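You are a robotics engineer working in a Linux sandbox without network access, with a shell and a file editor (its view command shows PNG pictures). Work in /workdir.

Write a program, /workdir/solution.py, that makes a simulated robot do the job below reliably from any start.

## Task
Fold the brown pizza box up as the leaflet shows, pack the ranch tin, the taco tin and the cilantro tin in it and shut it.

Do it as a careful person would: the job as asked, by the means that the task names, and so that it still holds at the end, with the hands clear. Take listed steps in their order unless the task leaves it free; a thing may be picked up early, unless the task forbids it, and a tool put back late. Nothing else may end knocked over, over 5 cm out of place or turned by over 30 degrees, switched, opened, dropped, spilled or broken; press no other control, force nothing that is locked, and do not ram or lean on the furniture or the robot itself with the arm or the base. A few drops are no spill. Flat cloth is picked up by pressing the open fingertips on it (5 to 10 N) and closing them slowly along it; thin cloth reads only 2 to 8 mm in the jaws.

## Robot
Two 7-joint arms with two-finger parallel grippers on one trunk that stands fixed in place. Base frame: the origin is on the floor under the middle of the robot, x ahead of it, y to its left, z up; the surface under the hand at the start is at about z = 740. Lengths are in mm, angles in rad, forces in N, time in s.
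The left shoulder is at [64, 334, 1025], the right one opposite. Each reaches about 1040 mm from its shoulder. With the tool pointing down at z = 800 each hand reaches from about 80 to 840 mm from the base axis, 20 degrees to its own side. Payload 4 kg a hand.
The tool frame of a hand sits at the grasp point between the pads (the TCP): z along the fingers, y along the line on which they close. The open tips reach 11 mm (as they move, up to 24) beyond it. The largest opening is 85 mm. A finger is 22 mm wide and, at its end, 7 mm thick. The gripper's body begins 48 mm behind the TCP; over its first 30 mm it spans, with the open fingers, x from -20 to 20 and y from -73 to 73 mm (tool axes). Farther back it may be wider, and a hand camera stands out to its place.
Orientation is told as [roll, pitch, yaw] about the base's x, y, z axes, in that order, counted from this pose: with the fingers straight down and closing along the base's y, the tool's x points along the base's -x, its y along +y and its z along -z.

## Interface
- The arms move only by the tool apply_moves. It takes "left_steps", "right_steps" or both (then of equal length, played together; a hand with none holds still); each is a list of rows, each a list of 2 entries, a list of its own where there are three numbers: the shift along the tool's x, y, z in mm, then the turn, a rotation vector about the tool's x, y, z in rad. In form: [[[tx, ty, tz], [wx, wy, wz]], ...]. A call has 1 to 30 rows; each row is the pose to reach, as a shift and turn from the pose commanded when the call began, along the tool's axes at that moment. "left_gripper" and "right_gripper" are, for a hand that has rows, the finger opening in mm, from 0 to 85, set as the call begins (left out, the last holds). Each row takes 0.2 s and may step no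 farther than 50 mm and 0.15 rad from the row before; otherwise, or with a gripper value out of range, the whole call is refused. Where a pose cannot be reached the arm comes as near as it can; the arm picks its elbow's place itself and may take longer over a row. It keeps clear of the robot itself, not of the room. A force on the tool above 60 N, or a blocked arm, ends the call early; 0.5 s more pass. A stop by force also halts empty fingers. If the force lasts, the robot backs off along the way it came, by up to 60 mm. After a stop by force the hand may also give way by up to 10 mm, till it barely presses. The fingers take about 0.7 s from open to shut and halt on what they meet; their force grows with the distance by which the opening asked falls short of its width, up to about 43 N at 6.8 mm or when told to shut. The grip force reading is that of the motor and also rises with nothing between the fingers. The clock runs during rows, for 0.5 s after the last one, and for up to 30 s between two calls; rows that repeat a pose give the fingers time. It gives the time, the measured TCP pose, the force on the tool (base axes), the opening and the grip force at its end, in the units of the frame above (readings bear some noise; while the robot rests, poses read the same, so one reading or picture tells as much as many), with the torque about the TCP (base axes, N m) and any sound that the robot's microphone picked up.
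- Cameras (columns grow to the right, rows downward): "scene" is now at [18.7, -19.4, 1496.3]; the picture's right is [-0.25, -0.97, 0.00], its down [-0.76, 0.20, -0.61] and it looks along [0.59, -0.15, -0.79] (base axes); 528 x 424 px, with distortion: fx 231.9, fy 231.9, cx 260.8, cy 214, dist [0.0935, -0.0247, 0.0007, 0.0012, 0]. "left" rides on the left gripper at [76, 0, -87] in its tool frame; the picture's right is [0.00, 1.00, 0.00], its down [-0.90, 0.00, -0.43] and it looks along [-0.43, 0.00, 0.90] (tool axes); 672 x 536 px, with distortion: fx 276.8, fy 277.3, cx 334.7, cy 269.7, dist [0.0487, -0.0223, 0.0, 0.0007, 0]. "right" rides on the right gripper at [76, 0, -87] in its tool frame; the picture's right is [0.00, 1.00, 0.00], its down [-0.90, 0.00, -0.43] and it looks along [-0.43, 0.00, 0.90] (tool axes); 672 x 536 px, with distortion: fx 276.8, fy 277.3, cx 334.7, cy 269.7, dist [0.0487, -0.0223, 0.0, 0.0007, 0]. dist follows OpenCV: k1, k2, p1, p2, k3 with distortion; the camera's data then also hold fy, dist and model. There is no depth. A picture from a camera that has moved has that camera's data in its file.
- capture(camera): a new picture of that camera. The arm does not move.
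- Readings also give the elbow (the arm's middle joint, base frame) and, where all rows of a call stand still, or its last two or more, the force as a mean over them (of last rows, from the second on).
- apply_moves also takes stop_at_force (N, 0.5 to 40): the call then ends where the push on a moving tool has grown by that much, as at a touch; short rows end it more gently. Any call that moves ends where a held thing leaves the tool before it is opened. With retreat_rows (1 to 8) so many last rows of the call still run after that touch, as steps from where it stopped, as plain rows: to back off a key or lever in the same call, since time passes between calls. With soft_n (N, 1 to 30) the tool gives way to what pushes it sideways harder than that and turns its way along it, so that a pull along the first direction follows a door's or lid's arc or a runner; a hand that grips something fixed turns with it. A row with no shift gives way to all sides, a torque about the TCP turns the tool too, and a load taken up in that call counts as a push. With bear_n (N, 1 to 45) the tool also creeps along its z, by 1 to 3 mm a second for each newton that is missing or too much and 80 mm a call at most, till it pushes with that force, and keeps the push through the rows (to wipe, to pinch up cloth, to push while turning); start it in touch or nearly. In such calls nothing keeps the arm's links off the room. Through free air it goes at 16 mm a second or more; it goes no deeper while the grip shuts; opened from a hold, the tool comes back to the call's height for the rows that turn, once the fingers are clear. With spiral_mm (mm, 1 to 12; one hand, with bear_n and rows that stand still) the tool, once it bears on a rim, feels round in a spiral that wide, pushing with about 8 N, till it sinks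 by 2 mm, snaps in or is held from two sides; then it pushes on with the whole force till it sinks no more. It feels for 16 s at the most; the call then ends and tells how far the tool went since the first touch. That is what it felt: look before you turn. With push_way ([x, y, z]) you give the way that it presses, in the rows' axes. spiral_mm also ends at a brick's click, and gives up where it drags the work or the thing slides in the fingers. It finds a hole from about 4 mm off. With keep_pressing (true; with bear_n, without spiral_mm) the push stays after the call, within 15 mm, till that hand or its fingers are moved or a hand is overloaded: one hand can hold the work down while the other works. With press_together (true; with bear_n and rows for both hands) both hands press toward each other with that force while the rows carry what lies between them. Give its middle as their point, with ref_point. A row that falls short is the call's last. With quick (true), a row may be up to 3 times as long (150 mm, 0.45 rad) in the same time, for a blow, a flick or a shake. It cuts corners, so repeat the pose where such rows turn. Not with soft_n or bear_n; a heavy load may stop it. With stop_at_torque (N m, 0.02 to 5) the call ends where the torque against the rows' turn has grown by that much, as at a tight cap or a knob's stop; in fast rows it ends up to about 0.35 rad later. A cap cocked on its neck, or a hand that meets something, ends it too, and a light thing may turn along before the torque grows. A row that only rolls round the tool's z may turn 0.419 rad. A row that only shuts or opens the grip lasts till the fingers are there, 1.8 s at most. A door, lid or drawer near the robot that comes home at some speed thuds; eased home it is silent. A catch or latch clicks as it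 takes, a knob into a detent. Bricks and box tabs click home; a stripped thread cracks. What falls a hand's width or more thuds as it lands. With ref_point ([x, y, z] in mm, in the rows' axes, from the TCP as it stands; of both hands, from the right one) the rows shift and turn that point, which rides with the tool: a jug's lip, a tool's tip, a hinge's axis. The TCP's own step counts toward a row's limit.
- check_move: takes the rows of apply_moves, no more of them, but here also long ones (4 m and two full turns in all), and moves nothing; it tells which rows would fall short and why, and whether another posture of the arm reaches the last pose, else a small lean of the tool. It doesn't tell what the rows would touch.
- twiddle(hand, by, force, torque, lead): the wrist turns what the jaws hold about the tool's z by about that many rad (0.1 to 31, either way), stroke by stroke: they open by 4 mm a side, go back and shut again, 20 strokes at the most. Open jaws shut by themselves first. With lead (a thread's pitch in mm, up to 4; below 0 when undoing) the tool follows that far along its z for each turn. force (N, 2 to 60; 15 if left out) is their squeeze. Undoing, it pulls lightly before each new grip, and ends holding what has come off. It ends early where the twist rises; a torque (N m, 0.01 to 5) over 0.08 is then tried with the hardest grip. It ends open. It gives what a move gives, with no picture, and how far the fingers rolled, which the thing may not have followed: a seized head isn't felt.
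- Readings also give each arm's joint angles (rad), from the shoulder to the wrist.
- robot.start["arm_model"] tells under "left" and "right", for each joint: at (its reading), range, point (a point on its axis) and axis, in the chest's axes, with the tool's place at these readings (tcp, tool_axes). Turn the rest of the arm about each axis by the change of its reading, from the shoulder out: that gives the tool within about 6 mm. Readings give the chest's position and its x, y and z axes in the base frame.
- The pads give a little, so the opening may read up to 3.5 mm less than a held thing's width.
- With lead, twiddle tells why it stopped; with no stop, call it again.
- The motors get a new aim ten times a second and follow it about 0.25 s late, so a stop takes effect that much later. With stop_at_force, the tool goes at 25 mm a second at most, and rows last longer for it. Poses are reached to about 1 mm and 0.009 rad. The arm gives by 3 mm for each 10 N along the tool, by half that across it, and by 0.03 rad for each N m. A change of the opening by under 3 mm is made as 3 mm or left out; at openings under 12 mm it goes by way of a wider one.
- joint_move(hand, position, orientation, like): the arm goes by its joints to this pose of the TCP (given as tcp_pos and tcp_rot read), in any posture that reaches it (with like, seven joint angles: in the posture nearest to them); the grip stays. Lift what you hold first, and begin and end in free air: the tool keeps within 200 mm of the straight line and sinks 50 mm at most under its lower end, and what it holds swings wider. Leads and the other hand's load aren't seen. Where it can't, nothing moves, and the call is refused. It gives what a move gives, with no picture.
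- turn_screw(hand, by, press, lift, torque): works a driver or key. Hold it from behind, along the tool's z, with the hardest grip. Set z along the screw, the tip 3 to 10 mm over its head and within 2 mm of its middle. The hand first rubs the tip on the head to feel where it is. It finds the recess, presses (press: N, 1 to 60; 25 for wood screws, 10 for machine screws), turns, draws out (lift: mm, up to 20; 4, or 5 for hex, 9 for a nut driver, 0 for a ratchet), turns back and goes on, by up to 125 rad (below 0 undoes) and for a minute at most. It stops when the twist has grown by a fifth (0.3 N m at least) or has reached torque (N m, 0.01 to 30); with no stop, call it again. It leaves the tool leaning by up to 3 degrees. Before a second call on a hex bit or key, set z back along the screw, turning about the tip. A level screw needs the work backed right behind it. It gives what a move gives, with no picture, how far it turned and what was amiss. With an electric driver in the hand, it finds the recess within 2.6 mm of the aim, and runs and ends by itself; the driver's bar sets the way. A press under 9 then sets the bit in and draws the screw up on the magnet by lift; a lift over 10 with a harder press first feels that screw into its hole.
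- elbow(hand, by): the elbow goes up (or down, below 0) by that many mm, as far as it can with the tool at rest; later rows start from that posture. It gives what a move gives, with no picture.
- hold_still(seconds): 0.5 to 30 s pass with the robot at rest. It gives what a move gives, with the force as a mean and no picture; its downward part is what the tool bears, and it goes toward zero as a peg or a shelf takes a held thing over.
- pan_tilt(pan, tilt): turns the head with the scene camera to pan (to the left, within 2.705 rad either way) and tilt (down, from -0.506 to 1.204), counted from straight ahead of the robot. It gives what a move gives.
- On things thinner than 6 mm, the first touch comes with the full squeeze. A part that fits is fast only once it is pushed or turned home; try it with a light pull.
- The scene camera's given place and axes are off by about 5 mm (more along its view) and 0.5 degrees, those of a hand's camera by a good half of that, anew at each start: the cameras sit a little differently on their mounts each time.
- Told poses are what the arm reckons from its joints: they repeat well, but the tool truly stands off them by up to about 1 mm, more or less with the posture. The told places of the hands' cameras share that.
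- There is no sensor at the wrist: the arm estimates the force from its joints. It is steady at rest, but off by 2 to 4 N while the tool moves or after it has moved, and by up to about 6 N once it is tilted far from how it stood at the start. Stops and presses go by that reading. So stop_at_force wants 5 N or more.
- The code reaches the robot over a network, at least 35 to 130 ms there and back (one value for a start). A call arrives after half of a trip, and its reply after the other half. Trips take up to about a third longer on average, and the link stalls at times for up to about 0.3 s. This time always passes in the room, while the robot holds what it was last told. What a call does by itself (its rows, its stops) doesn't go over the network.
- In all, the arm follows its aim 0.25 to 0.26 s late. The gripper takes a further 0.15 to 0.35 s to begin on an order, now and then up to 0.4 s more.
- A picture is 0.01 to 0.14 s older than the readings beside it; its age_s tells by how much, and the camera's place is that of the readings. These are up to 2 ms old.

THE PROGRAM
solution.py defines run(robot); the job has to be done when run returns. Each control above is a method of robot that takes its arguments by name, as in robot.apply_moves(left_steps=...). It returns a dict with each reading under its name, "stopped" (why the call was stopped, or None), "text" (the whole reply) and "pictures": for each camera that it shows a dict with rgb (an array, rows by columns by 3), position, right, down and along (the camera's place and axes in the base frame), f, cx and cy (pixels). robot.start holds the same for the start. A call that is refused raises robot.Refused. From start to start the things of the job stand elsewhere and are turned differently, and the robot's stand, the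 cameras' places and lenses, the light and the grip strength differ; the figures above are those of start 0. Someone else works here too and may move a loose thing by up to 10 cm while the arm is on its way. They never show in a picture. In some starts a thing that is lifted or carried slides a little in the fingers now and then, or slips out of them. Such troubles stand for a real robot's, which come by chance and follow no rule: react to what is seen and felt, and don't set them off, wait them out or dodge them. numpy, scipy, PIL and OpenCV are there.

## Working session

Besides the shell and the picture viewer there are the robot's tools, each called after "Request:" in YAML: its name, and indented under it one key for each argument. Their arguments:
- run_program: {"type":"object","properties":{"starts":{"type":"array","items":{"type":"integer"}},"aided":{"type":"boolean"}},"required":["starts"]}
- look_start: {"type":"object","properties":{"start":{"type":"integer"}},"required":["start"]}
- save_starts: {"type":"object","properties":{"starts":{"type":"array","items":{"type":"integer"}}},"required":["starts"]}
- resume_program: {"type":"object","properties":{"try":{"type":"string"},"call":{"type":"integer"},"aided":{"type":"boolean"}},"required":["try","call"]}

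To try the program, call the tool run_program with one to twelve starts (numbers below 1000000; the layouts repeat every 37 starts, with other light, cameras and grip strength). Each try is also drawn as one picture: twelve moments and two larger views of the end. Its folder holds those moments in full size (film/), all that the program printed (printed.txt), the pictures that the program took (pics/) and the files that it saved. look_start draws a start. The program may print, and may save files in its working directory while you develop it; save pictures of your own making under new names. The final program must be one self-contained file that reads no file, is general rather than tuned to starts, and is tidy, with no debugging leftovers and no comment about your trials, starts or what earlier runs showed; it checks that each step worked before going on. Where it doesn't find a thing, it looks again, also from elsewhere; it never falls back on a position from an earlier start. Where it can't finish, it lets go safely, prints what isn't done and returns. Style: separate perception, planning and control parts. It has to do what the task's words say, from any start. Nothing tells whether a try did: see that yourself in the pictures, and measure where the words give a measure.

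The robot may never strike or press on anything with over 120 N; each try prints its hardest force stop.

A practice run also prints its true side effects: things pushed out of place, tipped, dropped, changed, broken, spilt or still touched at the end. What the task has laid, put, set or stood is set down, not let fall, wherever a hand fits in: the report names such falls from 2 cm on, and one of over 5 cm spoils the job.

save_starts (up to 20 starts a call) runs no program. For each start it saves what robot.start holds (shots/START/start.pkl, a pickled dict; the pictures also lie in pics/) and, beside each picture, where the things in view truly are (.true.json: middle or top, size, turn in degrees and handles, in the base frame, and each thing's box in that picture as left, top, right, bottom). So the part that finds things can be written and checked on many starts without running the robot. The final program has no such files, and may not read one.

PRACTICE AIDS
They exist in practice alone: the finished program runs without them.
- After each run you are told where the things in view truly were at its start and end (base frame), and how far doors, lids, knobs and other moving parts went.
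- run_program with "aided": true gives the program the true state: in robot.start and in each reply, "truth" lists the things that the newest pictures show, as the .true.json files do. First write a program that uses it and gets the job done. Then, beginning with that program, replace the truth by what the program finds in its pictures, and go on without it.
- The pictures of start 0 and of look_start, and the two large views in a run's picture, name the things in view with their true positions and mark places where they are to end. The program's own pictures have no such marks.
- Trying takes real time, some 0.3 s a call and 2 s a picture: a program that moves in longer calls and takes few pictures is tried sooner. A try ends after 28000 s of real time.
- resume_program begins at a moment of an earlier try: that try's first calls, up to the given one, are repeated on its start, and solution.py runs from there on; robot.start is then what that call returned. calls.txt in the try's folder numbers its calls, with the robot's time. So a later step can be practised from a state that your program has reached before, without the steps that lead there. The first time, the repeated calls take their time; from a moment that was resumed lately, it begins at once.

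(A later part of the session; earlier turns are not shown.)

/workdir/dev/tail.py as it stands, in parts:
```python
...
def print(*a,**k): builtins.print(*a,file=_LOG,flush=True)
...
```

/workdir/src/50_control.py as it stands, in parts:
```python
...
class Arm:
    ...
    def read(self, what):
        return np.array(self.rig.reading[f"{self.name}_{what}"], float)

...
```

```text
truly, parts that move: brown pizza box back wall turns from 90 (shut) to 0 (open) degrees: -0 at the start, -0.3 to 0.3 on the way, -0.3 at the end; brown pizza box left back ear turns from 90 (shut) to 0 (open) degrees: 0 at the start, -61.2 to 172 on the way, 96.5 at the end; brown pizza box lid turns from 90 (shut) to 0 (open) degrees: -0 at the start, -0.3 to 0.3 on the way, 0 at the end; brown pizza box left side turns from 90 (shut) to 0 (open) degrees: 0 at the start, 0 to 155.5 on the way, 90.1 at the end; brown pizza box right back ear turns from 90 (shut) to 0 (open) degrees: 0 at the start, -64.5 to 172 on the way, 96.6 at the end; brown pizza box left lid wing turns from 90 (shut) to 0 (open) degrees: 0 at the start, 0 to 0.3 on the way, 0.2 at the end; brown pizza box right side turns from 90 (shut) to 0 (open) degrees: 0 at the start, 0 to 156.4 on the way, 90.9 at the end; brown pizza box right lid wing turns from 90 (shut) to 0 (open) degrees: 0 at the start, 0 to 0.3 on the way, 0.2 at the end

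start 11: the program ran to its end; ended at 273 s after 162 calls; force stops 0; side effects: none; picture: runs/095_start11/film.png
truly, at the start (base frame, mm): brown pizza box middle [577.0, 16.0, 741.0], turned 7.0 degrees; ranch tin middle [456.0, -337.0, 758.0], turned -117.0 degrees; brown pizza box inside top [576.0, 18.0, 743.0], turned 7.0 degrees; taco tin middle [545.0, -355.0, 758.0], turned -110.0 degrees; cilantro tin middle [623.0, -403.0, 758.0], turned -103.0 degrees; seasoning board middle [542.0, -362.0, 744.0], turned -112.0 degrees; brown pizza box left side middle [461.0, 1.0, 741.0], turned to 0.0 degrees (shut 90.0, open 0.0); brown pizza box back wall middle [562.0, 126.0, 741.0], turned to -0.0 degrees (shut 90.0, open 0.0); brown pizza box left back ear middle [447.0, 111.0, 741.0], turned to 0.0 degrees (shut 90.0, open 0.0); brown pizza box front wall middle [591.0, -95.0, 741.0], turned to -0.0 degrees (shut 90.0, open 0.0); brown pizza box right side middle [692.0, 31.0, 741.0], turned to 0.0 degrees (shut 90.0, open 0.0); brown pizza box left front ear middle [476.0, -111.0, 741.0], turned to -0.0 degrees (shut 90.0, open 0.0); brown pizza box wall top middle [594.0, -122.0, 741.0], turned to -0.0 degrees (shut 90.0, open 0.0); brown pizza box right back ear middle [677.0, 141.0, 741.0], turned to 0.0 degrees (shut 90.0, open 0.0); brown pizza box inner wall middle [598.0, -149.0, 741.0], turned to 0.0 degrees (shut 90.0, open 0.0); brown pizza box lid middle [549.0, 231.0, 741.0], turned to 0.0 degrees (shut 90.0, open 0.0)
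truly, at the end (base frame, mm): brown pizza box middle [495.0, -75.0, 742.0], turned 0.0 degrees; ranch tin middle [456.0, -337.0, 758.0], turned -117.0 degrees; brown pizza box inside top [495.0, -73.0, 743.0], turned 0.0 degrees; taco tin middle [545.0, -355.0, 758.0], turned -110.0 degrees; cilantro tin middle [623.0, -403.0, 758.0], turned -103.0 degrees; brown pizza box wall top middle [495.0, -158.0, 791.0], turned to 85.2 degrees (shut 90.0, open 0.0); brown pizza box inner wall middle [495.0, -155.0, 767.0], turned to 93.9 degrees (shut 90.0, open 0.0); brown pizza box front wall middle [495.0, -162.0, 766.0], turned to 89.4 degrees (shut 90.0, open 0.0); brown pizza box left front ear middle [432.0, -158.0, 767.0], turned to 89.6 degrees (shut 90.0, open 0.0); brown pizza box lid flap middle [495.0, 244.0, 742.0], turned to 0.2 degrees (shut 90.0, open 0.0); brown pizza box left side middle [403.0, -75.0, 766.0], turned to 89.0 degrees (shut 90.0, open 0.0); brown pizza box right side middle [586.0, -75.0, 766.0], turned to 91.5 degrees (shut 90.0, open 0.0); brown pizza box lid middle [495.0, 142.0, 741.0], turned to 0.0 degrees (shut 90.0, open 0.0); brown pizza box right lid wing middle [601.0, 146.0, 742.0], turned to 0.2 degrees (shut 90.0, open 0.0); brown pizza box left back ear middle [430.0, 6.0, 766.0], turned to 95.5 degrees (shut 90.0, open 0.0); brown pizza box right back ear middle [558.0, 5.0, 765.0], turned to 96.5 degrees (shut 90.0, open 0.0)
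truly, parts that move: brown pizza box left side turns from 90 (shut) to 0 (open) degrees: 0 at the start, 0 to 150.3 on the way, 89 at the end; brown pizza box back wall turns from 90 (shut) to 0 (open) degrees: -0 at the start, -0.2 to 0.3 on the way, 0 at the end; brown pizza box left back ear turns from 90 (shut) to 0 (open) degrees: 0 at the start, -41.3 to 171.7 on the way, 95.5 at the end; brown pizza box front wall turns from 90 (shut) to 0 (open) degrees: -0 at the start, -0 to 90.8 on the way, 89.4 at the end; brown pizza box right side turns from 90 (shut) to 0 (open) degrees: 0 at the start, 0 to 158.1 on the way, 91.5 at the end; brown pizza box left front ear turns from 90 (shut) to 0 (open) degrees: -0 at the start, -41.4 to 171.4 on the way, 89.6 at the end; brown pizza box wall top turns from 90 (shut) to 0 (open) degrees: -0 at the start, -0 to 98.4 on the way, 85.2 at the end; brown pizza box right back ear turns from 90 (shut) to 0 (open) degrees: 0 at the start, -68.9 to 172 on the way, 96.5 at the end
```

```bash
cd /workdir; cat > dev/sw.py <<'E'
import sys,re,glob
for r in sorted(glob.glob(f'runs/{sys.argv[1]}_*')):
    L=open(r+'/log.txt').read().split('\n')
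    a={'fw':0,'top':0,'in':0}; mx={'top':0,'in':0}; F=0; on=False; st=None; lift=None; gaps=[]
    for l in L:
        for k,v in re.findall(r' (fw|top|in)=(-?\d+)',l): a[k]=int(v)
        if 'shift' in l and st is None: on=True; st=dict(a)
        if on and 'brace' in l: on=False; end=dict(a)
        if on:
            for k in mx: mx[k]=max(mx[k],a[k])
            m=re.search(r'F\[(\S+) (\S+) (\S+)\]',l)
            if m: F=max(F,(float(m[2])**2+float(m[3])**2)**.5)
        if st and not on and 'roll_front R' in l: gaps.append(re.search(r' g(\d+)',l)[1])
    print(r[5:],L[0],'set',st['top'],'max',mx,'F%.0f'%F,'end',end,' '.join(gaps),[l for l in L if 'Trouble' in l or 'Error' in l],[l.split('->')[1] for l in L if 'plan blank' in l])
E
python3 dev/sw.py 095
```

```text
095_start11 NORMALLIFT set 10 max {'top': 32, 'in': 11} F6 end {'fw': 49, 'top': 14, 'in': 1} 50 51 52 44 35 29 15 9 9 9 60 [] [' (500.0,-6.7,0.0) (500.0,-75.0,0.0)']
095_start119 LOWLIFT set 2 max {'top': 20, 'in': 14} F12 end {'fw': 49, 'top': 8, 'in': 3} 50 51 52 45 35 27 21 17 16 9 9 9 60 [] [' (437.9,4.8,0.0) (437.9,-75.0,0.0)']
095_start120 LOWLIFT set 5 max {'top': 24, 'in': 13} F9 end {'fw': 49, 'top': 9, 'in': 3} 50 51 52 44 35 28 18 18 9 9 9 60 [] [' (500.0,31.0,0.0) (500.0,-69.0,0.0)']
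095_start13 LOWLIFT set 6 max {'top': 26, 'in': 14} F8 end {'fw': 49, 'top': 10, 'in': 3} 50 51 52 44 35 28 22 19 14 9 9 9 60 [] [' (500.0,-30.0,0.0) (500.0,-75.0,0.0)']
095_start19 LOWLIFT set 5 max {'top': 25, 'in': 14} F8 end {'fw': 49, 'top': 9, 'in': 3} 50 51 52 44 35 28 10 9 9 61 [] [' (500.0,-24.2,0.0) (500.0,-75.0,0.0)']
095_start24 NORMALLIFT set 12 max {'top': 36, 'in': 10} F7 end {'fw': 49, 'top': 16, 'in': 2} 50 52 53 44 35 29 17 9 9 9 60 [] [' (500.0,6.1,0.0) (500.0,-75.0,0.0)']
095_start25 LOWLIFT set 5 max {'top': 23, 'in': 13} F8 end {'fw': 49, 'top': 8, 'in': 2} 50 51 51 42 33 25 10 9 9 60 [] [' (500.0,45.8,0.0) (500.0,-54.2,0.0)']
095_start32 LOWLIFT set 10 max {'top': 29, 'in': 11} F7 end {'fw': 48, 'top': 13, 'in': 3} 50 52 52 42 35 27 20 19 10 9 9 60 [] [' (588.2,-30.0,0.0) (588.2,-75.0,0.0)']
095_start41 NORMALLIFT set 7 max {'top': 29, 'in': 13} F10 end {'fw': 49, 'top': 11, 'in': 2} 50 52 52 44 36 28 25 22 20 14 9 9 9 60 [] [' (500.0,25.6,0.0) (500.0,-74.4,0.0)']
095_start45 NORMALLIFT set 5 max {'top': 24, 'in': 13} F10 end {'fw': 49, 'top': 9, 'in': 2} 50 51 51 44 35 28 9 9 9 60 [] [' (436.8,7.4,0.0) (436.8,-75.0,0.0)']
095_start49 LOWLIFT set 6 max {'top': 25, 'in': 13} F8 end {'fw': 49, 'top': 10, 'in': 3} 50 51 52 44 35 28 9 9 9 60 [] [' (500.0,13.0,0.0) (500.0,-75.0,0.0)']
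095_start82 LOWLIFT set 8 max {'top': 28, 'in': 12} F6 end {'fw': 49, 'top': 11, 'in': 3} 50 51 51 42 32 26 9 9 9 60 [] [' (456.7,15.1,0.0) (456.7,-75.0,0.0)']
```

```bash
cd /workdir && cp -r src dev/src_095 && ./build && cat src/10_geometry.py src/30_perception.py && awk 'length>120' solution.py && python3 - <<'E'
import ast,re,collections
s=open('solution.py').read(); t=ast.parse(s)
names=set()
for n in ast.walk(t):
    if isinstance(n,(ast.FunctionDef,ast.ClassDef)): names.add(n.name)
    elif isinstance(n,ast.Name) and isinstance(n.ctx,ast.Store): names.add(n.id)
    elif isinstance(n,ast.Attribute) and isinstance(n.ctx,ast.Store): names.add(n.attr)
    elif isinstance(n,ast.alias): names.add(n.asname or n.name)
    elif isinstance(n,ast.arg): names.add(n.arg)
c=collections.Counter(re.findall(r'\w+',s))
print('once:',[n for n in names if c[n]<2])
E
```

```text
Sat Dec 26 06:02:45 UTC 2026
"""Fold a pizza box from its flat blank, pack three seasoning tins in it and shut it.

Parts: geometry, the model of the box, perception, planning, control, and the job.
Lengths are in mm and forces in N; angles are in degrees unless said otherwise.
"""
import re
from collections import namedtuple
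from copy import copy
from functools import partial

import cv2
import numpy as np
from scipy.ndimage import gaussian_filter1d
from scipy.spatial.transform import Rotation

# ======================================================================================
# Geometry
# ======================================================================================

DEG = np.pi / 180
EX, EY, UP = np.eye(3)
TABLE_Z = 740.0
POINTING_DOWN = np.diag([-1.0, 1.0, -1.0])

Pose = namedtuple("Pose", "p R")


class Trouble(Exception):
    """A step could not be done."""


def vec(*values):
    return np.array(values, float)


def unit(v):
    return v / (np.linalg.norm(v, axis=-1, keepdims=True) + 1e-12)


def turn(axis, angle):
    return Rotation.from_rotvec(np.asarray(axis) * angle * DEG).as_matrix()


def tool_axes(spin, lean=0.0):
    """A tool pointing down, spun about the vertical, with its top then leant toward -y."""
    return turn(EX, lean) @ turn(UP, spin) @ POINTING_DOWN


class Frame:
    """A frame that stands on the table top."""

    def __init__(self, x, y, yaw):
        self.x, self.y, self.yaw = float(x), float(y), float(yaw)
        self.origin = vec(x, y, TABLE_Z)
        self.R = turn(UP, yaw)

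    def world(self, points):
        return np.asarray(points, float) @ self.R.T + self.origin

    def local(self, points):
        return (np.asarray(points, float) - self.origin) @ self.R

    def changed(self, dx, dy, dyaw=0.0):
        return Frame(self.x + dx, self.y + dy, self.yaw + dyaw)

    def apart(self, other):
        """About how far the box's panels lie apart in the two frames."""
        return np.hypot(self.x - other.x, self.y - other.y) + 200 * DEG * abs(self.yaw - other.yaw)

    def toward(self, other, share):
        return self.changed(*(share * vec(other.x - self.x, other.y - self.y, other.yaw - self.yaw)))

    def path_to(self, other, step):
        count = int(self.apart(other) / step) + 1
        return [self.toward(other, k / count) for k in range(1, count + 1)]


TABLE = Frame(0, 0, 0)


# ======================================================================================
# Perception
# ======================================================================================

CREASE, OUTLINE, EDGE = range(3)
BRIGHT, TINT, CLEAR = range(3)
MOUNT_SPREAD = vec(3, 3, 5, 0.006, 0.006, 0.006)
# Colours are log red, green and blue against grey; the tint is red less blue.
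CARD_COLOUR, GRIPPER_COLOUR = vec(0.38, 0.23, 0), vec(0.10, 0.06, 0)
GREY_TINT = 0.24


class Picture:
    """A picture as log brightness and brown tint, with the camera that took it.

    A mount is a correction of the told camera: a shift, and a turn in rad, in its own axes.
    Till a hand camera's colour cast is known, it is guessed from the gripper's black body.
    """

    def __init__(self, data, mount=None, cast=None):
        self.data, self.calibrated = data, mount is not None
        self.mount = mount if self.calibrated else np.zeros(6)
        raw = np.log(np.asarray(data["rgb"], np.float32) + 4)
        self.cast = raw[490:530, 290:380].mean((0, 1)) - GRIPPER_COLOUR if cast is None else cast
        self.colour = raw - (self.cast - self.cast.mean()).astype(np.float32)
        tint = self.colour[..., 0] - self.colour[..., 2]
        foreign = (cv2.GaussianBlur(tint, (0, 0), 2) < GREY_TINT).astype(np.uint8)
        foreign = cv2.dilate(cv2.erode(foreign, np.ones((5, 5))), np.ones((9, 9)))
        self.layers = np.dstack([self.colour.mean(2), tint, 1 - foreign]).astype(np.float32)

    def camera(self, mount=None):
        """The camera's place, and its axes as rows."""
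        mount = self.mount if mount is None else mount
        told = np.array([self.data[k] for k in ("right", "down", "along")], float)
        axes = Rotation.from_rotvec(mount[3:]).as_matrix().T @ told
        return np.array(self.data["position"], float) + mount[:3] @ told, axes

    def project(self, points):
        place, axes = self.camera()
        x, y, z = np.moveaxis((points - place) @ axes.T, -1, 0)
        x, y = x / np.maximum(z, 1), y / np.maximum(z, 1)
        k1, k2, p1, p2, k3 = self.data.get("dist", np.zeros(5))
        r2 = np.minimum(x * x + y * y, 3.0)
        gain = 1 + r2 * (k1 + r2 * (k2 + r2 * k3))
        u = x * gain + 2 * p1 * x * y + p2 * (r2 + 2 * x * x)
        v = y * gain + 2 * p2 * x * y + p1 * (r2 + 2 * y * y)
        u = np.where((z > 1) & (r2 < 3), u * self.data["f"] + self.data["cx"], -100)
        v = np.where((z > 1) & (r2 < 3), v * self.data.get("fy", self.data["f"]) + self.data["cy"], -100)
        return u.astype(np.float32), v.astype(np.float32)

    def sample(self, points, image=None):
        """The image's values where these points show; outside the picture they are zero."""
        u, v = self.project(points.reshape(len(points), -1, 3))
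        values = cv2.remap(self.layers if image is None else image, u, v, cv2.INTER_LINEAR)
        return values.reshape(*points.shape[:-1], -1)

    def top_view(self, xs, ys, height, image=None):
        """The picture laid on a level plane above the table; rows go with xs, columns with ys."""
        x, y = np.meshgrid(xs, ys, indexing="ij")
        return self.sample(np.dstack([x, y, np.full(x.shape, TABLE_Z + height)]), image)


def measure_cast(pictures, blank):
    """The colour cast of the camera that took these pictures of the flat blank."""
    points = blank.world([[(x, y, CARD) for x in range(-70, 71, 10)] for y in range(-170, 281, 10)])
    colours = np.array([picture.sample(points, picture.colour) + picture.cast for picture in pictures])
    shown = colours[np.array([picture.sample(points)[..., CLEAR] > 0.9 for picture in pictures])]
    return np.median(shown - shown.mean(1, keepdims=True), 0) - CARD_COLOUR


class Marks:
    """The lines that show on the box at given fold angles, cut into short pieces."""

    PIECE = 22.0

    def __init__(self, angles, wanted=lambda name: True, hinges=True):
        self.placed = panel_placements(angles)
        rows = []
        for name, kind, a, b, outward in self.lines(angles, hinges):
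            if wanted(name):
                R, t = self.placed[name]
                count = max(1, round(np.linalg.norm(b - a) / self.PIECE))
                for i in range(count):
                    rows.append((R @ (a + (b - a) * (i + 0.5) / count) + t, R @ (b - a) / count,
                                 R @ outward, kind, name))
        self.centre, self.span, self.outward, self.kind, self.panel = map(np.array, zip(*rows))

    @staticmethod
    def lines(angles, hinges):
        for name, panel in PANELS.items():
            flat = lies_flat(name, angles)
            corners = np.array([(x, y, CARD if flat else CARD / 2) for x, y in panel.outline])
            for i in panel.cuts:
                a, b = corners[i], corners[i + 1]
                outward = unit(np.cross(b - a, UP))
                outward *= np.sign(outward @ (a - corners.mean(0)))
                if flat and name in ("front wall", "back wall"):
                    if lies_flat(paired("side", a[0]), angles):
                        yield name, CREASE, a + 1.7 * outward, b + 1.7 * outward, outward
                        continue
                yield name, OUTLINE if flat else EDGE, a, b, outward
            if panel.parent and hinges:
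                a, b = corners[0], corners[-1]
                if flat:
                    yield name, CREASE, a, b, panel.out
                elif name == "wall top":
                    yield name, EDGE, a + vec(0, 1.5, -1.5), b + vec(0, 1.5, -1.5), panel.out
                    yield name, EDGE, a + vec(0, -8.2, -1.5), b + vec(0, -8.2, -1.5), panel.out
                elif abs(angles.get(name, 0.0)) > 30 and name != "inner wall":
                    yield name, EDGE, a, b, panel.out
        if lies_flat("front wall", angles):
            for sx in (1, -1):
                yield "bottom", CREASE, vec(sx * 33, -81.7, CARD), vec(sx * 69, -81.7, CARD), EY

    def hidden(self, eye):
        """Which pieces lie behind another panel, seen from this point of the box frame."""
        hidden = np.zeros(len(self.centre), bool)
        for name, (R, t) in self.placed.items():
            start, ends = R.T @ (eye - t), (self.centre - t) @ R
            share = (CARD / 2 - start[2]) / (ends[:, 2] - start[2] + 1e-9)
            hit = start + share[:, None] * (ends - start)
            corners = np.array(PANELS[name].outline, float)
            edges, to_hit = np.roll(corners, -1, 0) - corners, hit[:, None, :2] - corners
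            sides = edges[:, 0] * to_hit[..., 1] - edges[:, 1] * to_hit[..., 0]
            inside = (sides > 0).all(1) | (sides < 0).all(1)
            hidden |= inside & (share > 0) & (share < 1) & (np.abs(ends[:, 2] - CARD / 2) > 5)
        return hidden


class Match:
    """How strongly a picture shows each mark, at each offset across it."""

    STEP = 0.5

    def __init__(self, picture, marks, frame, reach=9.0):
        self.picture, self.marks = picture, marks
        self.offsets = np.arange(-reach, reach + 0.1, self.STEP)
        eye = picture.camera()[0]
        self.centre, span = frame.world(marks.centre), marks.span @ frame.R.T
        sideways = np.cross(unit(span), unit(self.centre - eye))
        self.across = unit(sideways)
        self.across *= np.where((self.across * (marks.outward @ frame.R.T)).sum(1) < 0, -1, 1)[:, None]
        margin = 10
        wide = np.arange(-reach - margin * self.STEP, reach + margin * self.STEP + 0.1, self.STEP)
        values = picture.sample(self.centre[:, None, None]
                                + span[:, None, None] * np.linspace(-0.45, 0.45, 14)[:, None, None]
                                + self.across[:, None, None] * wide[:, None])
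        profile = values.mean(1)

        def slope(layer, width, order):
            steps = width / self.STEP
            smooth = gaussian_filter1d(profile[..., layer], steps, axis=1, mode="nearest")
            for _ in range(order):
                smooth = np.gradient(smooth, axis=1) * steps
            return smooth[:, margin:-margin]

        responses = {
            CREASE: slope(BRIGHT, 1.7, 2) / 0.022,
            OUTLINE: slope(TINT, 1.7, 1) / 0.04,
            EDGE: np.maximum(slope(BRIGHT, 1.5, 2) / 0.08,
                             np.hypot(slope(BRIGHT, 1.2, 1) / 0.09, slope(TINT, 1.7, 1) / 0.08)),
        }
        self.response = np.tanh(np.choose(marks.kind[:, None], [responses[k] for k in range(3)]))
        self.seen = ((values[..., CLEAR].min(1)[:, np.abs(wide) < 7] > 0.5).all(1)
                     & (np.linalg.norm(sideways, axis=1) > 0.3) & ~marks.hidden(frame.local(eye)))
        self.response[~self.seen] = 0

    def strength(self, shifts=0.0, slack=1.5):
        """Each mark's best response near the given offset, and where that is."""
        near = np.exp(-0.5 * ((self.offsets - np.reshape(shifts, (-1, 1))) / slack) ** 2)
        weighted = self.response * near
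        best = weighted.argmax(1)
        around = np.clip(best[:, None] + np.arange(-2, 3), 0, len(self.offsets) - 1)
        mass = np.maximum(np.take_along_axis(self.response, around, 1), 0) ** 4 + 1e-9
        return np.maximum(weighted.max(1), 0), (self.offsets[around] * mass).sum(1) / mass.sum(1)

    def shifts(self, frame, mount):
        """How far across each mark would show in this frame and with this camera mount."""
        place, axes = self.picture.camera(mount)
        place0, axes0 = self.picture.camera()
        shown = (frame.world(self.marks.centre) - place) @ axes.T @ axes0 + place0
        return ((shown - self.centre) * self.across).sum(1)


class Fit(namedtuple("Fit", "frame mount quality support")):
    """Support is the summed strength of the marks in view, and quality their mean strength."""

    def merit(self):
        return self.quality * self.support


def find_box(picture, angles, guesses, wanted=lambda name: True):
    """The best fit from any of these guesses; till the camera's mount is known, that is fitted too."""
    fits = [fit_box([picture], angles, guess, wanted) for guess in guesses]
    if not picture.calibrated:
        fits = [fit_box([copy(picture)], angles, fit.frame, wanted, calibrate=True) for fit in fits]
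    return max(fits, key=Fit.merit)


def fit_box(pictures, angles, frame, wanted=lambda name: True, calibrate=False):
    """Refine the box's frame on the pictures and, if asked, the mount of their common camera."""
    marks = Marks(angles, wanted)
    spread = np.r_[6, 6, 2, MOUNT_SPREAD if calibrate else []]
    trust = np.tile(np.choose(marks.kind, [1.0, 0.4, 0.5]), len(pictures))
    for first in (True, False):
        matches = [Match(picture, marks, frame, 12 if first else 7) for picture in pictures]

        def shifts(change):
            moved = frame.changed(*change[:3])
            return [m.shifts(moved, m.picture.mount + (change[3:] if calibrate else 0)) for m in matches]

        slopes = np.array([np.concatenate(shifts(c)) for c in np.diag(spread)]).T
        prior = np.r_[0, 0, 0, pictures[0].mount / MOUNT_SPREAD if calibrate else []]
        change = np.zeros(len(spread))
        if first and not calibrate:
            change = best_on_grid(matches, slopes)
        for slack in (5, 4, 3, 3) if first and calibrate else (2.5, 2, 1.5):
            expected = (slopes @ change).reshape(len(matches), -1)
            strength, found = np.hstack([m.strength(e, slack) for m, e in zip(matches, expected)])
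            weighted = slopes.T * (strength ** 2 * trust)
            change = np.linalg.solve(weighted @ slopes + np.eye(len(spread)), weighted @ found - prior)
        change *= spread
        frame = frame.changed(*change[:3])
        if calibrate:
            for picture in pictures:
                picture.mount = picture.mount + change[3:]
    seen = sum(m.seen.sum() for m in matches)
    return Fit(frame, pictures[0].mount, strength.sum() / max(seen, 8), strength.sum())


def best_on_grid(matches, slopes):
    """The change of the frame, in units of its spread, at which the marks respond most."""
    response = gaussian_filter1d(np.vstack([m.response for m in matches]), 2, axis=1)
    grid = np.stack(np.meshgrid(*[np.linspace(-1.4, 1.4, 17)] * 3), -1).reshape(-1, 3)
    index = np.round(grid @ slopes.T / Match.STEP).astype(int) + response.shape[1] // 2
    total = response[np.arange(len(response)), np.clip(index, 0, response.shape[1] - 1)].sum(1)
    return grid[(total - 0.5 * (grid ** 2).sum(1)).argmax()]


def search_box(picture, angles, around, reach, swing, wanted=lambda name: True):
    """A few distinct frames, within reach and swing of a guess, in which the box's level lines show best."""
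    cell, extent = 2.5, 350.0
    marks = Marks(angles, wanted)
    level = np.abs(unit(marks.span)).max(1) > 0.995
    level &= (np.abs(marks.span[:, 2]) < 2) & ((marks.centre[:, 2] < 6) | (np.abs(marks.centre[:, 2] - 51) < 4))
    level &= ~marks.hidden(around.local(picture.camera()[0])) | all(abs(a) < 8 for a in angles.values())
    half, span = round((reach + extent) / cell), round(reach / cell)
    fine = np.arange(-2 * half, 2 * half + 1) * cell / 2
    tops = {}
    for high in set(marks.centre[level, 2] > 25):
        tops[high] = cv2.pyrDown(picture.top_view(around.x + fine, around.y + fine, 51 if high else CARD))
    found = []
    for yaw in around.yaw + np.arange(-swing, swing + 0.1, 1.5):
        spin = cv2.getRotationMatrix2D((half, half), -yaw, 1)
        turned = {high: cv2.warpAffine(top, spin, top.shape[:2]) for high, top in tops.items()}
        maps, score = {}, np.zeros((2 * span + 1, 2 * span + 1), np.float32)
        for i in np.flatnonzero(level):
            axis = int(abs(marks.span[i, 0]) > abs(marks.span[i, 1]))
            key = (marks.centre[i, 2] > 25, axis, marks.kind[i])
            if key not in maps:
                maps[key] = line_map(turned[key[0]], axis, key[2])
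            row, col = half - span + np.round(marks.centre[i, :2] / cell).astype(int)
            sign = np.sign(marks.outward[i, axis]) if marks.kind[i] == OUTLINE else 1
            score += sign * maps[key][row:row + 2 * span + 1, col:col + 2 * span + 1]
        for _ in range(3):
            _, best, _, (col, row) = cv2.minMaxLoc(score)
            shift = turn(UP, yaw) @ vec(row - span, col - span, 0) * cell
            found.append((best, Frame(around.x + shift[0], around.y + shift[1], yaw)))
            cv2.circle(score, (col, row), 8, -1e3, cv2.FILLED)
    distinct = []
    for _, frame in sorted(found, key=lambda peak: -peak[0]):
        if all(frame.apart(other) > 14 for other in distinct):
            distinct.append(frame)
    return distinct[:6]


def line_map(top, axis, kind):
    """The response of a top view to lines of one kind that run square to the given axis."""
    def shifted(image, by):
        return np.roll(image, -by, axis)

    smooth = cv2.blur(top, (9, 1) if axis == 0 else (1, 9))
    bright, tint = smooth[..., BRIGHT], smooth[..., TINT]
    ridge = (shifted(bright, 2) + shifted(bright, -2)) / 2 - bright
    ridge -= np.abs(shifted(bright, 2) - shifted(bright, -2)) / 4
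    step = (shifted(tint, 1) + shifted(tint, 2) - shifted(tint, -1) - shifted(tint, -2)) / 2
    if kind == CREASE:
        response = ridge / 0.04
    elif kind == OUTLINE:
        response = 0.7 * step / 0.1
    else:
        response = np.maximum(ridge, np.abs(shifted(bright, 1) - shifted(bright, -1))) / 0.2
    clear = cv2.erode(smooth[..., CLEAR], np.ones((5, 5))) > 0.95
    return np.where(clear, np.tanh(response), 0).astype(np.float32)


once: []
```

```bash
cd /workdir && cp solution.py dev/final_096.py && md5sum solution.py && grep -c "DEV TAIL" solution.py
```

```text
3ff180e25d72a8ff8d720df96f51b678  solution.py
0
```

Request:
run_program:
  starts: [2013,2014,2015,2016,2017,2018,2019,2020,2021,2022,2023,2024]

```text
start 2013: the program ran to its end; ended at 610 s after 302 calls; force stops 0; side effects: none; picture: runs/096_start2013/film.png
truly, at the start (base frame, mm): brown pizza box middle [604.0, -15.0, 741.0], turned 10.0 degrees; ranch tin middle [837.0, -397.0, 758.0], turned 76.0 degrees; brown pizza box inside top [604.0, -13.0, 743.0], turned 10.0 degrees; taco tin middle [746.0, -399.0, 758.0], turned 83.0 degrees; cilantro tin middle [659.0, -369.0, 758.0], turned 90.0 degrees; brown pizza box back wall middle [586.0, 95.0, 741.0], turned to -0.0 degrees (shut 90.0, open 0.0); brown pizza box left back ear middle [472.0, 75.0, 741.0], turned to 0.0 degrees (shut 90.0, open 0.0); brown pizza box left side middle [490.0, -34.0, 741.0], turned to 0.0 degrees (shut 90.0, open 0.0); brown pizza box lid middle [568.0, 199.0, 741.0], turned to 0.0 degrees (shut 90.0, open 0.0); brown pizza box left lid wing middle [463.0, 185.0, 741.0], turned to 0.0 degrees (shut 90.0, open 0.0); brown pizza box inner wall middle [632.0, -179.0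, 741.0], turned to -0.0 degrees (shut 90.0, open 0.0); seasoning board middle [747.0, -391.0, 744.0], turned 81.0 degrees; brown pizza box left front ear middle [508.0, -145.0, 741.0], turned to -0.0 degrees (shut 90.0, open 0.0); brown pizza box right back ear middle [700.0, 113.0, 741.0], turned to 0.0 degrees (shut 90.0, open 0.0); brown pizza box wall top middle [627.0, -152.0, 741.0], turned to -0.0 degrees (shut 90.0, open 0.0); brown pizza box right side middle [719.0, 4.0, 741.0], turned to 0.0 degrees (shut 90.0, open 0.0)
truly, at the end (base frame, mm): brown pizza box middle [494.0, -77.0, 741.0], turned -1.0 degrees; brown pizza box wall top middle [493.0, -161.0, 791.0], turned to 89.6 degrees (shut 90.0, open 0.0); brown pizza box front wall middle [493.0, -164.0, 766.0], turned to 89.4 degrees (shut 90.0, open 0.0); brown pizza box inner wall middle [493.0, -157.0, 766.0], turned to 89.6 degrees (shut 90.0, open 0.0); brown pizza box lid flap middle [493.0, -153.0, 764.0], turned to 85.7 degrees (shut 90.0, open 0.0); brown pizza box lid middle [494.0, -71.0, 787.0], turned to 94.1 degrees (shut 90.0, open 0.0); brown pizza box left lid wing middle [409.0, -72.0, 768.0], turned to 96.9 degrees (shut 90.0, open 0.0); brown pizza box right lid wing middle [579.0, -75.0, 768.0], turned to 97.3 degrees (shut 90.0, open 0.0); brown pizza box left side middle [403.0, -76.0, 766.0], turned to 90.0 degrees (shut 90.0, open 0.0); brown pizza box right side middle [585.0, -79.0, 766.0], turned to 91.4 degrees (shut 90.0, open 0.0); brown pizza box back wall middle [495.0, 10.0, 766.0], turned to 88.1 degrees (shut 90.0, open 0.0); brown pizza box left back ear middle [431.0, 5.0, 766.0], turned to 94.6 degrees (shut 90.0, open 0.0); brown pizza box right back ear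 middle [559.0, 2.0, 765.0], turned to 95.8 degrees (shut 90.0, open 0.0); seasoning board middle [747.0, -391.0, 744.0], turned 81.0 degrees
truly, parts that move: brown pizza box back wall turns from 90 (shut) to 0 (open) degrees: -0 at the start, -0.1 to 90.7 on the way, 88.1 at the end; brown pizza box left back ear turns from 90 (shut) to 0 (open) degrees: 0 at the start, -60.7 to 171.4 on the way, 94.6 at the end; brown pizza box left side turns from 90 (shut) to 0 (open) degrees: 0 at the start, -0.8 to 155.5 on the way, 90 at the end; brown pizza box lid turns from 90 (shut) to 0 (open) degrees: 0 at the start, -1.3 to 94.1 on the way, 94.1 at the end; brown pizza box left lid wing turns from 90 (shut) to 0 (open) degrees: 0 at the start, 0 to 166.9 on the way, 96.9 at the end; brown pizza box inner wall turns from 90 (shut) to 0 (open) degrees: -0 at the start, -1 to 109.1 on the way, 89.6 at the end; brown pizza box left front ear turns from 90 (shut) to 0 (open) degrees: -0 at the start, -60.7 to 171.7 on the way, 89.6 at the end; brown pizza box right back ear turns from 90 (shut) to 0 (open) degrees: 0 at the start, -68.6 to 172 on the way, 95.8 at the end
The box is folded, packed and shut.

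start 2014: the program ran to its end; ended at 611 s after 313 calls; force stops 0; side effects: none; picture: runs/096_start2014/film.png
truly, at the start (base frame, mm): brown pizza box middle [628.0, -28.0, 741.0], turned 24.0 degrees; ranch tin middle [664.0, -414.0, 758.0], turned -65.0 degrees; brown pizza box inside top [627.0, -26.0, 743.0], turned 24.0 degrees; taco tin middle [734.0, -356.0, 758.0], turned -58.0 degrees; cilantro tin middle [820.0, -326.0, 758.0], turned -51.0 degrees; brown pizza box left back ear middle [477.0, 26.0, 741.0], turned to 0.0 degrees (shut 90.0, open 0.0); brown pizza box left lid wing middle [441.0, 130.0, 741.0], turned to 0.0 degrees (shut 90.0, open 0.0); brown pizza box left side middle [522.0, -75.0, 741.0], turned to 0.0 degrees (shut 90.0, open 0.0); brown pizza box back wall middle [582.0, 74.0, 741.0], turned to -0.0 degrees (shut 90.0, open 0.0); brown pizza box lid middle [539.0, 171.0, 741.0], turned to 0.0 degrees (shut 90.0, open 0.0); brown pizza box left front ear middle [568.0, -178.0, 741.0], turned to -0.0 degrees (shut 90.0, open 0.0); brown pizza box lid flap middle [498.0, 263.0, 741.0], turned to 0.0 degrees (shut 90.0, open 0.0); brown pizza box right back ear middle [688.0, 121.0, 741.0], turned to 0.0 degrees (shut 90.0, open 0.0); seasoning board middle [738.0, -363.0, 744.0], turned -60.0 degrees; brown pizza box right lid wing middle [634.0, 217.0, 741.0], turned to 0.0 degrees (shut 90.0, open 0.0); brown pizza box front wall middle [673.0, -129.0, 741.0], turned to -0.0 degrees (shut 90.0, open 0.0)
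truly, at the end (base frame, mm): brown pizza box middle [494.0, -80.0, 741.0], turned -2.0 degrees; cilantro tin middle [536.0, -99.0, 753.0], turned -23.0 degrees; brown pizza box wall top middle [492.0, -163.0, 791.0], turned to 89.3 degrees (shut 90.0, open 0.0); brown pizza box front wall middle [491.0, -167.0, 766.0], turned to 89.4 degrees (shut 90.0, open 0.0); brown pizza box inner wall middle [492.0, -160.0, 766.0], turned to 89.9 degrees (shut 90.0, open 0.0); brown pizza box lid flap middle [492.0, -155.0, 764.0], turned to 85.7 degrees (shut 90.0, open 0.0); brown pizza box lid middle [494.0, -73.0, 787.0], turned to 94.1 degrees (shut 90.0, open 0.0); brown pizza box left lid wing middle [409.0, -73.0, 768.0], turned to 96.3 degrees (shut 90.0, open 0.0); brown pizza box right lid wing middle [579.0, -78.0, 768.0], turned to 96.3 degrees (shut 90.0, open 0.0); brown pizza box left side middle [403.0, -77.0, 766.0], turned to 90.1 degrees (shut 90.0, open 0.0); brown pizza box right side middle [585.0, -82.0, 766.0], turned to 91.3 degrees (shut 90.0, open 0.0); brown pizza box back wall middle [497.0, 7.0, 766.0], turned to 88.2 degrees (shut 90.0, open 0.0); brown pizza box left back ear middle [432.0, 3.0, 766.0], turned to 94.9 degrees (shut 90.0, open 0.0); brown pizza box right back ear middle [560.0, -1.0, 765.0], turned to 96.0 degrees (shut 90.0, open 0.0); seasoning board middle [738.0, -363.0, 744.0], turned -60.0 degrees
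truly, parts that move: brown pizza box left back ear turns from 90 (shut) to 0 (open) degrees: 0 at the start, -61.5 to 171.5 on the way, 94.9 at the end; brown pizza box left lid wing turns from 90 (shut) to 0 (open) degrees: 0 at the start, -0.3 to 165.9 on the way, 96.3 at the end; brown pizza box left side turns from 90 (shut) to 0 (open) degrees: 0 at the start, -0.1 to 155.6 on the way, 90.1 at the end; brown pizza box back wall turns from 90 (shut) to 0 (open) degrees: -0 at the start, -0.2 to 90.7 on the way, 88.2 at the end; brown pizza box lid turns from 90 (shut) to 0 (open) degrees: 0 at the start, -1.2 to 94.1 on the way, 94.1 at the end; brown pizza box left front ear turns from 90 (shut) to 0 (open) degrees: -0 at the start, -61.6 to 170.9 on the way, 89.6 at the end; brown pizza box lid flap turns from 90 (shut) to 0 (open) degrees: 0 at the start, 0 to 115 on the way, 85.7 at the end; brown pizza box right back ear turns from 90 (shut) to 0 (open) degrees: 0 at the start, -68.8 to 172 on the way, 96 at the end
The box is folded, packed and shut.

start 2015: the program ran to its end; ended at 625 s after 318 calls; force stops 0; side effects: none; picture: runs/096_start2015/film.png
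truly, at the start (base frame, mm): brown pizza box middle [617.0, -35.0, 741.0], turned -8.0 degrees; ranch tin middle [801.0, -298.0, 758.0], turned 93.0 degrees; brown pizza box inside top [617.0, -33.0, 743.0], turned -8.0 degrees; taco tin middle [714.0, -327.0, 758.0], turned 100.0 degrees; cilantro tin middle [623.0, -324.0, 758.0], turned 107.0 degrees; brown pizza box left side middle [501.0, -20.0, 741.0], turned to 0.0 degrees (shut 90.0, open 0.0); brown pizza box inner wall middle [595.0, -200.0, 741.0], turned to 0.0 degrees (shut 90.0, open 0.0); brown pizza box left back ear middle [516.0, 90.0, 741.0], turned to 0.0 degrees (shut 90.0, open 0.0); seasoning board middle [713.0, -319.0, 744.0], turned 98.0 degrees; brown pizza box wall top middle [598.0, -173.0, 741.0], turned to -0.0 degrees (shut 90.0, open 0.0); brown pizza box left front ear middle [487.0, -131.0, 741.0], turned to -0.0 degrees (shut 90.0, open 0.0); brown pizza box front wall middle [602.0, -145.0, 741.0], turned to -0.0 degrees (shut 90.0, open 0.0); brown pizza box left lid wing middle [540.0, 198.0, 741.0], turned to 0.0 degrees (shut 90.0, open 0.0); brown pizza box right front ear middle [717.0, -161.0, 741.0], turned to -0.0 degrees (shut 90.0, open 0.0); brown pizza box back wall middle [631.0, 76.0, 741.0], turned to -0.0 degrees (shut 90.0, open 0.0); brown pizza box lid middle [645.0, 181.0, 741.0], turned to 0.0 degrees (shut 90.0, open 0.0)
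truly, at the end (base frame, mm): brown pizza box middle [494.0, -74.0, 741.0], turned 0.0 degrees; ranch tin middle [537.0, -92.0, 753.0], turned 171.0 degrees; brown pizza box wall top middle [493.0, -158.0, 791.0], turned to 89.9 degrees (shut 90.0, open 0.0); brown pizza box front wall middle [493.0, -161.0, 766.0], turned to 89.4 degrees (shut 90.0, open 0.0); brown pizza box inner wall middle [493.0, -154.0, 766.0], turned to 89.3 degrees (shut 90.0, open 0.0); brown pizza box lid flap middle [493.0, -150.0, 767.0], turned to 86.8 degrees (shut 90.0, open 0.0); brown pizza box lid middle [494.0, -68.0, 789.0], turned to 93.1 degrees (shut 90.0, open 0.0); brown pizza box left lid wing middle [409.0, -70.0, 770.0], turned to 96.8 degrees (shut 90.0, open 0.0); brown pizza box right lid wing middle [579.0, -71.0, 770.0], turned to 95.6 degrees (shut 90.0, open 0.0); brown pizza box right side middle [585.0, -75.0, 766.0], turned to 91.3 degrees (shut 90.0, open 0.0); brown pizza box left side middle [402.0, -74.0, 766.0], turned to 89.9 degrees (shut 90.0, open 0.0); brown pizza box back wall middle [494.0, 13.0, 766.0], turned to 88.0 degrees (shut 90.0, open 0.0); brown pizza box left back ear middle [430.0, 7.0, 766.0], turned to 94.3 degrees (shut 90.0, open 0.0); brown pizza box right back ear middle [557.0, 6.0, 765.0], turned to 95.5 degrees (shut 90.0, open 0.0); seasoning board middle [713.0, -319.0, 744.0], turned 98.0 degrees
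truly, parts that move: brown pizza box left side turns from 90 (shut) to 0 (open) degrees: 0 at the start, 0 to 155 on the way, 89.9 at the end; brown pizza box inner wall turns from 90 (shut) to 0 (open) degrees: 0 at the start, -1 to 108.7 on the way, 89.3 at the end; brown pizza box left back ear turns from 90 (shut) to 0 (open) degrees: 0 at the start, -59.3 to 171.7 on the way, 94.3 at the end; brown pizza box wall top turns from 90 (shut) to 0 (open) degrees: -0 at the start, -0 to 98.5 on the way, 89.9 at the end; brown pizza box left front ear turns from 90 (shut) to 0 (open) degrees: -0 at the start, -59.4 to 171.7 on the way, 89.6 at the end; brown pizza box front wall turns from 90 (shut) to 0 (open) degrees: -0 at the start, -0 to 90.8 on the way, 89.4 at the end; brown pizza box left lid wing turns from 90 (shut) to 0 (open) degrees: 0 at the start, -0.5 to 166.9 on the way, 96.8 at the end; brown pizza box right front ear turns from 90 (shut) to 0 (open) degrees: -0 at the start, -68.5 to 172 on the way, 89.6 at the end
Trouble with packing the ranch tin: the ranch tin is not safe in the fingers.
The box is folded, packed and shut.

start 2016: the program ran to its end; ended at 593 s after 297 calls; force stops 0; side effects: none; picture: runs/096_start2016/film.png
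truly, at the start (base frame, mm): brown pizza box middle [532.0, -86.0, 741.0], turned -1.0 degrees; ranch tin middle [535.0, -361.0, 758.0], turned -102.0 degrees; brown pizza box inside top [532.0, -85.0, 743.0], turned -1.0 degrees; taco tin middle [626.0, -355.0, 758.0], turned -95.0 degrees; cilantro tin middle [714.0, -382.0, 758.0], turned -88.0 degrees; brown pizza box left side middle [416.0, -84.0, 741.0], turned to 0.0 degrees (shut 90.0, open 0.0); brown pizza box left back ear middle [418.0, 26.0, 741.0], turned to 0.0 degrees (shut 90.0, open 0.0); brown pizza box left front ear middle [414.0, -197.0, 741.0], turned to -0.0 degrees (shut 90.0, open 0.0); brown pizza box back wall middle [534.0, 25.0, 741.0], turned to -0.0 degrees (shut 90.0, open 0.0); brown pizza box left lid wing middle [430.0, 136.0, 741.0], turned to 0.0 degrees (shut 90.0, open 0.0); seasoning board middle [626.0, -363.0, 744.0], turned -97.0 degrees; brown pizza box front wall middle [530.0, -198.0, 741.0], turned to -0.0 degrees (shut 90.0, open 0.0); brown pizza box lid middle [536.0, 131.0, 741.0], turned to 0.0 degrees (shut 90.0, open 0.0); brown pizza box inner wall middle [529.0, -253.0, 741.0], turned to 0.0 degrees (shut 90.0, open 0.0); brown pizza box wall top middle [530.0, -226.0, 741.0], turned to -0.0 degrees (shut 90.0, open 0.0); brown pizza box right side middle [648.0, -88.0, 741.0], turned to 0.0 degrees (shut 90.0, open 0.0)
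truly, at the end (base frame, mm): brown pizza box middle [497.0, -78.0, 741.0], turned -2.0 degrees; brown pizza box wall top middle [495.0, -162.0, 791.0], turned to 89.3 degrees (shut 90.0, open 0.0); brown pizza box front wall middle [495.0, -165.0, 766.0], turned to 89.4 degrees (shut 90.0, open 0.0); brown pizza box inner wall middle [495.0, -158.0, 766.0], turned to 89.9 degrees (shut 90.0, open 0.0); brown pizza box lid flap middle [495.0, -154.0, 766.0], turned to 86.6 degrees (shut 90.0, open 0.0); brown pizza box lid middle [497.0, -72.0, 788.0], turned to 93.3 degrees (shut 90.0, open 0.0); brown pizza box left lid wing middle [412.0, -72.0, 769.0], turned to 95.4 degrees (shut 90.0, open 0.0); brown pizza box right lid wing middle [582.0, -77.0, 769.0], turned to 96.3 degrees (shut 90.0, open 0.0); brown pizza box left side middle [406.0, -75.0, 766.0], turned to 89.6 degrees (shut 90.0, open 0.0); brown pizza box right side middle [588.0, -81.0, 766.0], turned to 91.4 degrees (shut 90.0, open 0.0); brown pizza box back wall middle [500.0, 9.0, 766.0], turned to 88.4 degrees (shut 90.0, open 0.0); brown pizza box left back ear middle [435.0, 4.0, 766.0], turned to 96.4 degrees (shut 90.0, open 0.0); brown pizza box right back ear middle [563.0, 0.0, 765.0], turned to 96.6 degrees (shut 90.0, open 0.0); seasoning board middle [626.0, -363.0, 744.0], turned -97.0 degrees; pizza box leaflet middle [848.0, 45.0, 873.0], turned -88.0 degrees
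truly, parts that move: brown pizza box left side turns from 90 (shut) to 0 (open) degrees: 0 at the start, 0 to 154.2 on the way, 89.6 at the end; brown pizza box left back ear turns from 90 (shut) to 0 (open) degrees: 0 at the start, -56.4 to 172 on the way, 96.4 at the end; brown pizza box left front ear turns from 90 (shut) to 0 (open) degrees: -0 at the start, -56.4 to 171.6 on the way, 89.6 at the end; brown pizza box back wall turns from 90 (shut) to 0 (open) degrees: -0 at the start, -0.2 to 90.8 on the way, 88.4 at the end; brown pizza box left lid wing turns from 90 (shut) to 0 (open) degrees: 0 at the start, 0 to 164.1 on the way, 95.4 at the end; brown pizza box front wall turns from 90 (shut) to 0 (open) degrees: -0 at the start, -0 to 90.7 on the way, 89.4 at the end; brown pizza box lid turns from 90 (shut) to 0 (open) degrees: 0 at the start, -1.3 to 93.3 on the way, 93.3 at the end; brown pizza box inner wall turns from 90 (shut) to 0 (open) degrees: 0 at the start, -1.4 to 108.2 on the way, 89.9 at the end
The box is folded, packed and shut.

start 2017: the program ran to its end; ended at 592 s after 307 calls; force stops 0; side effects: none; picture: runs/096_start2017/film.png
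truly, at the start (base frame, mm): brown pizza box middle [649.0, 46.0, 741.0], turned 23.0 degrees; ranch tin middle [582.0, -385.0, 758.0], turned -83.0 degrees; brown pizza box inside top [649.0, 48.0, 743.0], turned 23.0 degrees; taco tin middle [667.0, -350.0, 758.0], turned -76.0 degrees; cilantro tin middle [758.0, -346.0, 758.0], turned -69.0 degrees; brown pizza box left back ear middle [499.0, 103.0, 741.0], turned to 0.0 degrees (shut 90.0, open 0.0); brown pizza box back wall middle [606.0, 149.0, 741.0], turned to -0.0 degrees (shut 90.0, open 0.0); brown pizza box left lid wing middle [466.0, 208.0, 741.0], turned to 0.0 degrees (shut 90.0, open 0.0); brown pizza box lid middle [565.0, 246.0, 741.0], turned to 0.0 degrees (shut 90.0, open 0.0); brown pizza box left side middle [543.0, 1.0, 741.0], turned to 0.0 degrees (shut 90.0, open 0.0); brown pizza box right back ear middle [713.0, 194.0, 741.0], turned to 0.0 degrees (shut 90.0, open 0.0); brown pizza box lid flap middle [525.0, 340.0, 741.0], turned to 0.0 degrees (shut 90.0, open 0.0); brown pizza box right lid wing middle [661.0, 291.0, 741.0], turned to 0.0 degrees (shut 90.0, open 0.0); brown pizza box right side middle [756.0, 92.0, 741.0], turned to 0.0 degrees (shut 90.0, open 0.0); brown pizza box left front ear middle [587.0, -102.0, 741.0], turned to -0.0 degrees (shut 90.0, open 0.0); brown pizza box front wall middle [693.0, -56.0, 741.0], turned to -0.0 degrees (shut 90.0, open 0.0)
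truly, at the end (base frame, mm): brown pizza box middle [496.0, -80.0, 741.0], turned -2.0 degrees; brown pizza box wall top middle [493.0, -163.0, 791.0], turned to 89.5 degrees (shut 90.0, open 0.0); brown pizza box front wall middle [493.0, -167.0, 766.0], turned to 89.4 degrees (shut 90.0, open 0.0); brown pizza box inner wall middle [494.0, -159.0, 766.0], turned to 89.6 degrees (shut 90.0, open 0.0); brown pizza box lid flap middle [494.0, -155.0, 764.0], turned to 85.5 degrees (shut 90.0, open 0.0); brown pizza box lid middle [496.0, -73.0, 787.0], turned to 94.3 degrees (shut 90.0, open 0.0); brown pizza box left lid wing middle [411.0, -73.0, 768.0], turned to 96.9 degrees (shut 90.0, open 0.0); brown pizza box left side middle [404.0, -77.0, 766.0], turned to 90.2 degrees (shut 90.0, open 0.0); brown pizza box right lid wing middle [581.0, -78.0, 768.0], turned to 96.9 degrees (shut 90.0, open 0.0); brown pizza box back wall middle [498.0, 8.0, 766.0], turned to 88.0 degrees (shut 90.0, open 0.0); brown pizza box right side middle [587.0, -82.0, 766.0], turned to 91.3 degrees (shut 90.0, open 0.0); brown pizza box right back ear middle [561.0, -1.0, 765.0], turned to 94.5 degrees (shut 90.0, open 0.0); brown pizza box left back ear middle [434.0, 3.0, 766.0], turned to 93.7 degrees (shut 90.0, open 0.0); seasoning board middle [669.0, -357.0, 744.0], turned -78.0 degrees
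truly, parts that move: brown pizza box left back ear turns from 90 (shut) to 0 (open) degrees: 0 at the start, -60.2 to 172 on the way, 93.7 at the end; brown pizza box back wall turns from 90 (shut) to 0 (open) degrees: -0 at the start, -0.1 to 90.7 on the way, 88 at the end; brown pizza box left lid wing turns from 90 (shut) to 0 (open) degrees: 0 at the start, 0 to 167 on the way, 96.9 at the end; brown pizza box lid turns from 90 (shut) to 0 (open) degrees: 0 at the start, -1.2 to 94.3 on the way, 94.3 at the end; brown pizza box left side turns from 90 (shut) to 0 (open) degrees: 0 at the start, 0 to 155.3 on the way, 90.2 at the end; brown pizza box right back ear turns from 90 (shut) to 0 (open) degrees: 0 at the start, -69.3 to 172 on the way, 94.5 at the end; brown pizza box lid flap turns from 90 (shut) to 0 (open) degrees: 0 at the start, 0 to 113.3 on the way, 85.5 at the end; brown pizza box right lid wing turns from 90 (shut) to 0 (open) degrees: 0 at the start, 0 to 167.3 on the way, 96.9 at the end
The box is folded, packed and shut.

start 2018: the program ran to its end; ended at 597 s after 309 calls; force stops 0; side effects: none; picture: runs/096_start2018/film.png
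truly, at the start (base frame, mm): brown pizza box middle [603.0, -50.0, 741.0], turned 5.0 degrees; ranch tin middle [485.0, -367.0, 758.0], turned -104.0 degrees; brown pizza box inside top [603.0, -48.0, 743.0], turned 5.0 degrees; taco tin middle [576.0, -365.0, 758.0], turned -97.0 degrees; cilantro tin middle [663.0, -395.0, 758.0], turned -90.0 degrees; seasoning board middle [575.0, -373.0, 744.0], turned -99.0 degrees; brown pizza box inner wall middle [618.0, -216.0, 741.0], turned to -0.0 degrees (shut 90.0, open 0.0); brown pizza box left front ear middle [498.0, -173.0, 741.0], turned to -0.0 degrees (shut 90.0, open 0.0); brown pizza box wall top middle [616.0, -189.0, 741.0], turned to -0.0 degrees (shut 90.0, open 0.0); brown pizza box left side middle [487.0, -61.0, 741.0], turned to 0.0 degrees (shut 90.0, open 0.0); brown pizza box back wall middle [593.0, 61.0, 741.0], turned to -0.0 degrees (shut 90.0, open 0.0); brown pizza box left back ear middle [477.0, 50.0, 741.0], turned to 0.0 degrees (shut 90.0, open 0.0); brown pizza box front wall middle [613.0, -161.0, 741.0], turned to -0.0 degrees (shut 90.0, open 0.0); brown pizza box right side middle [719.0, -39.0, 741.0], turned to 0.0 degrees (shut 90.0, open 0.0); brown pizza box lid middle [583.0, 166.0, 741.0], turned to 0.0 degrees (shut 90.0, open 0.0); brown pizza box left lid wing middle [477.0, 160.0, 741.0], turned to 0.0 degrees (shut 90.0, open 0.0)
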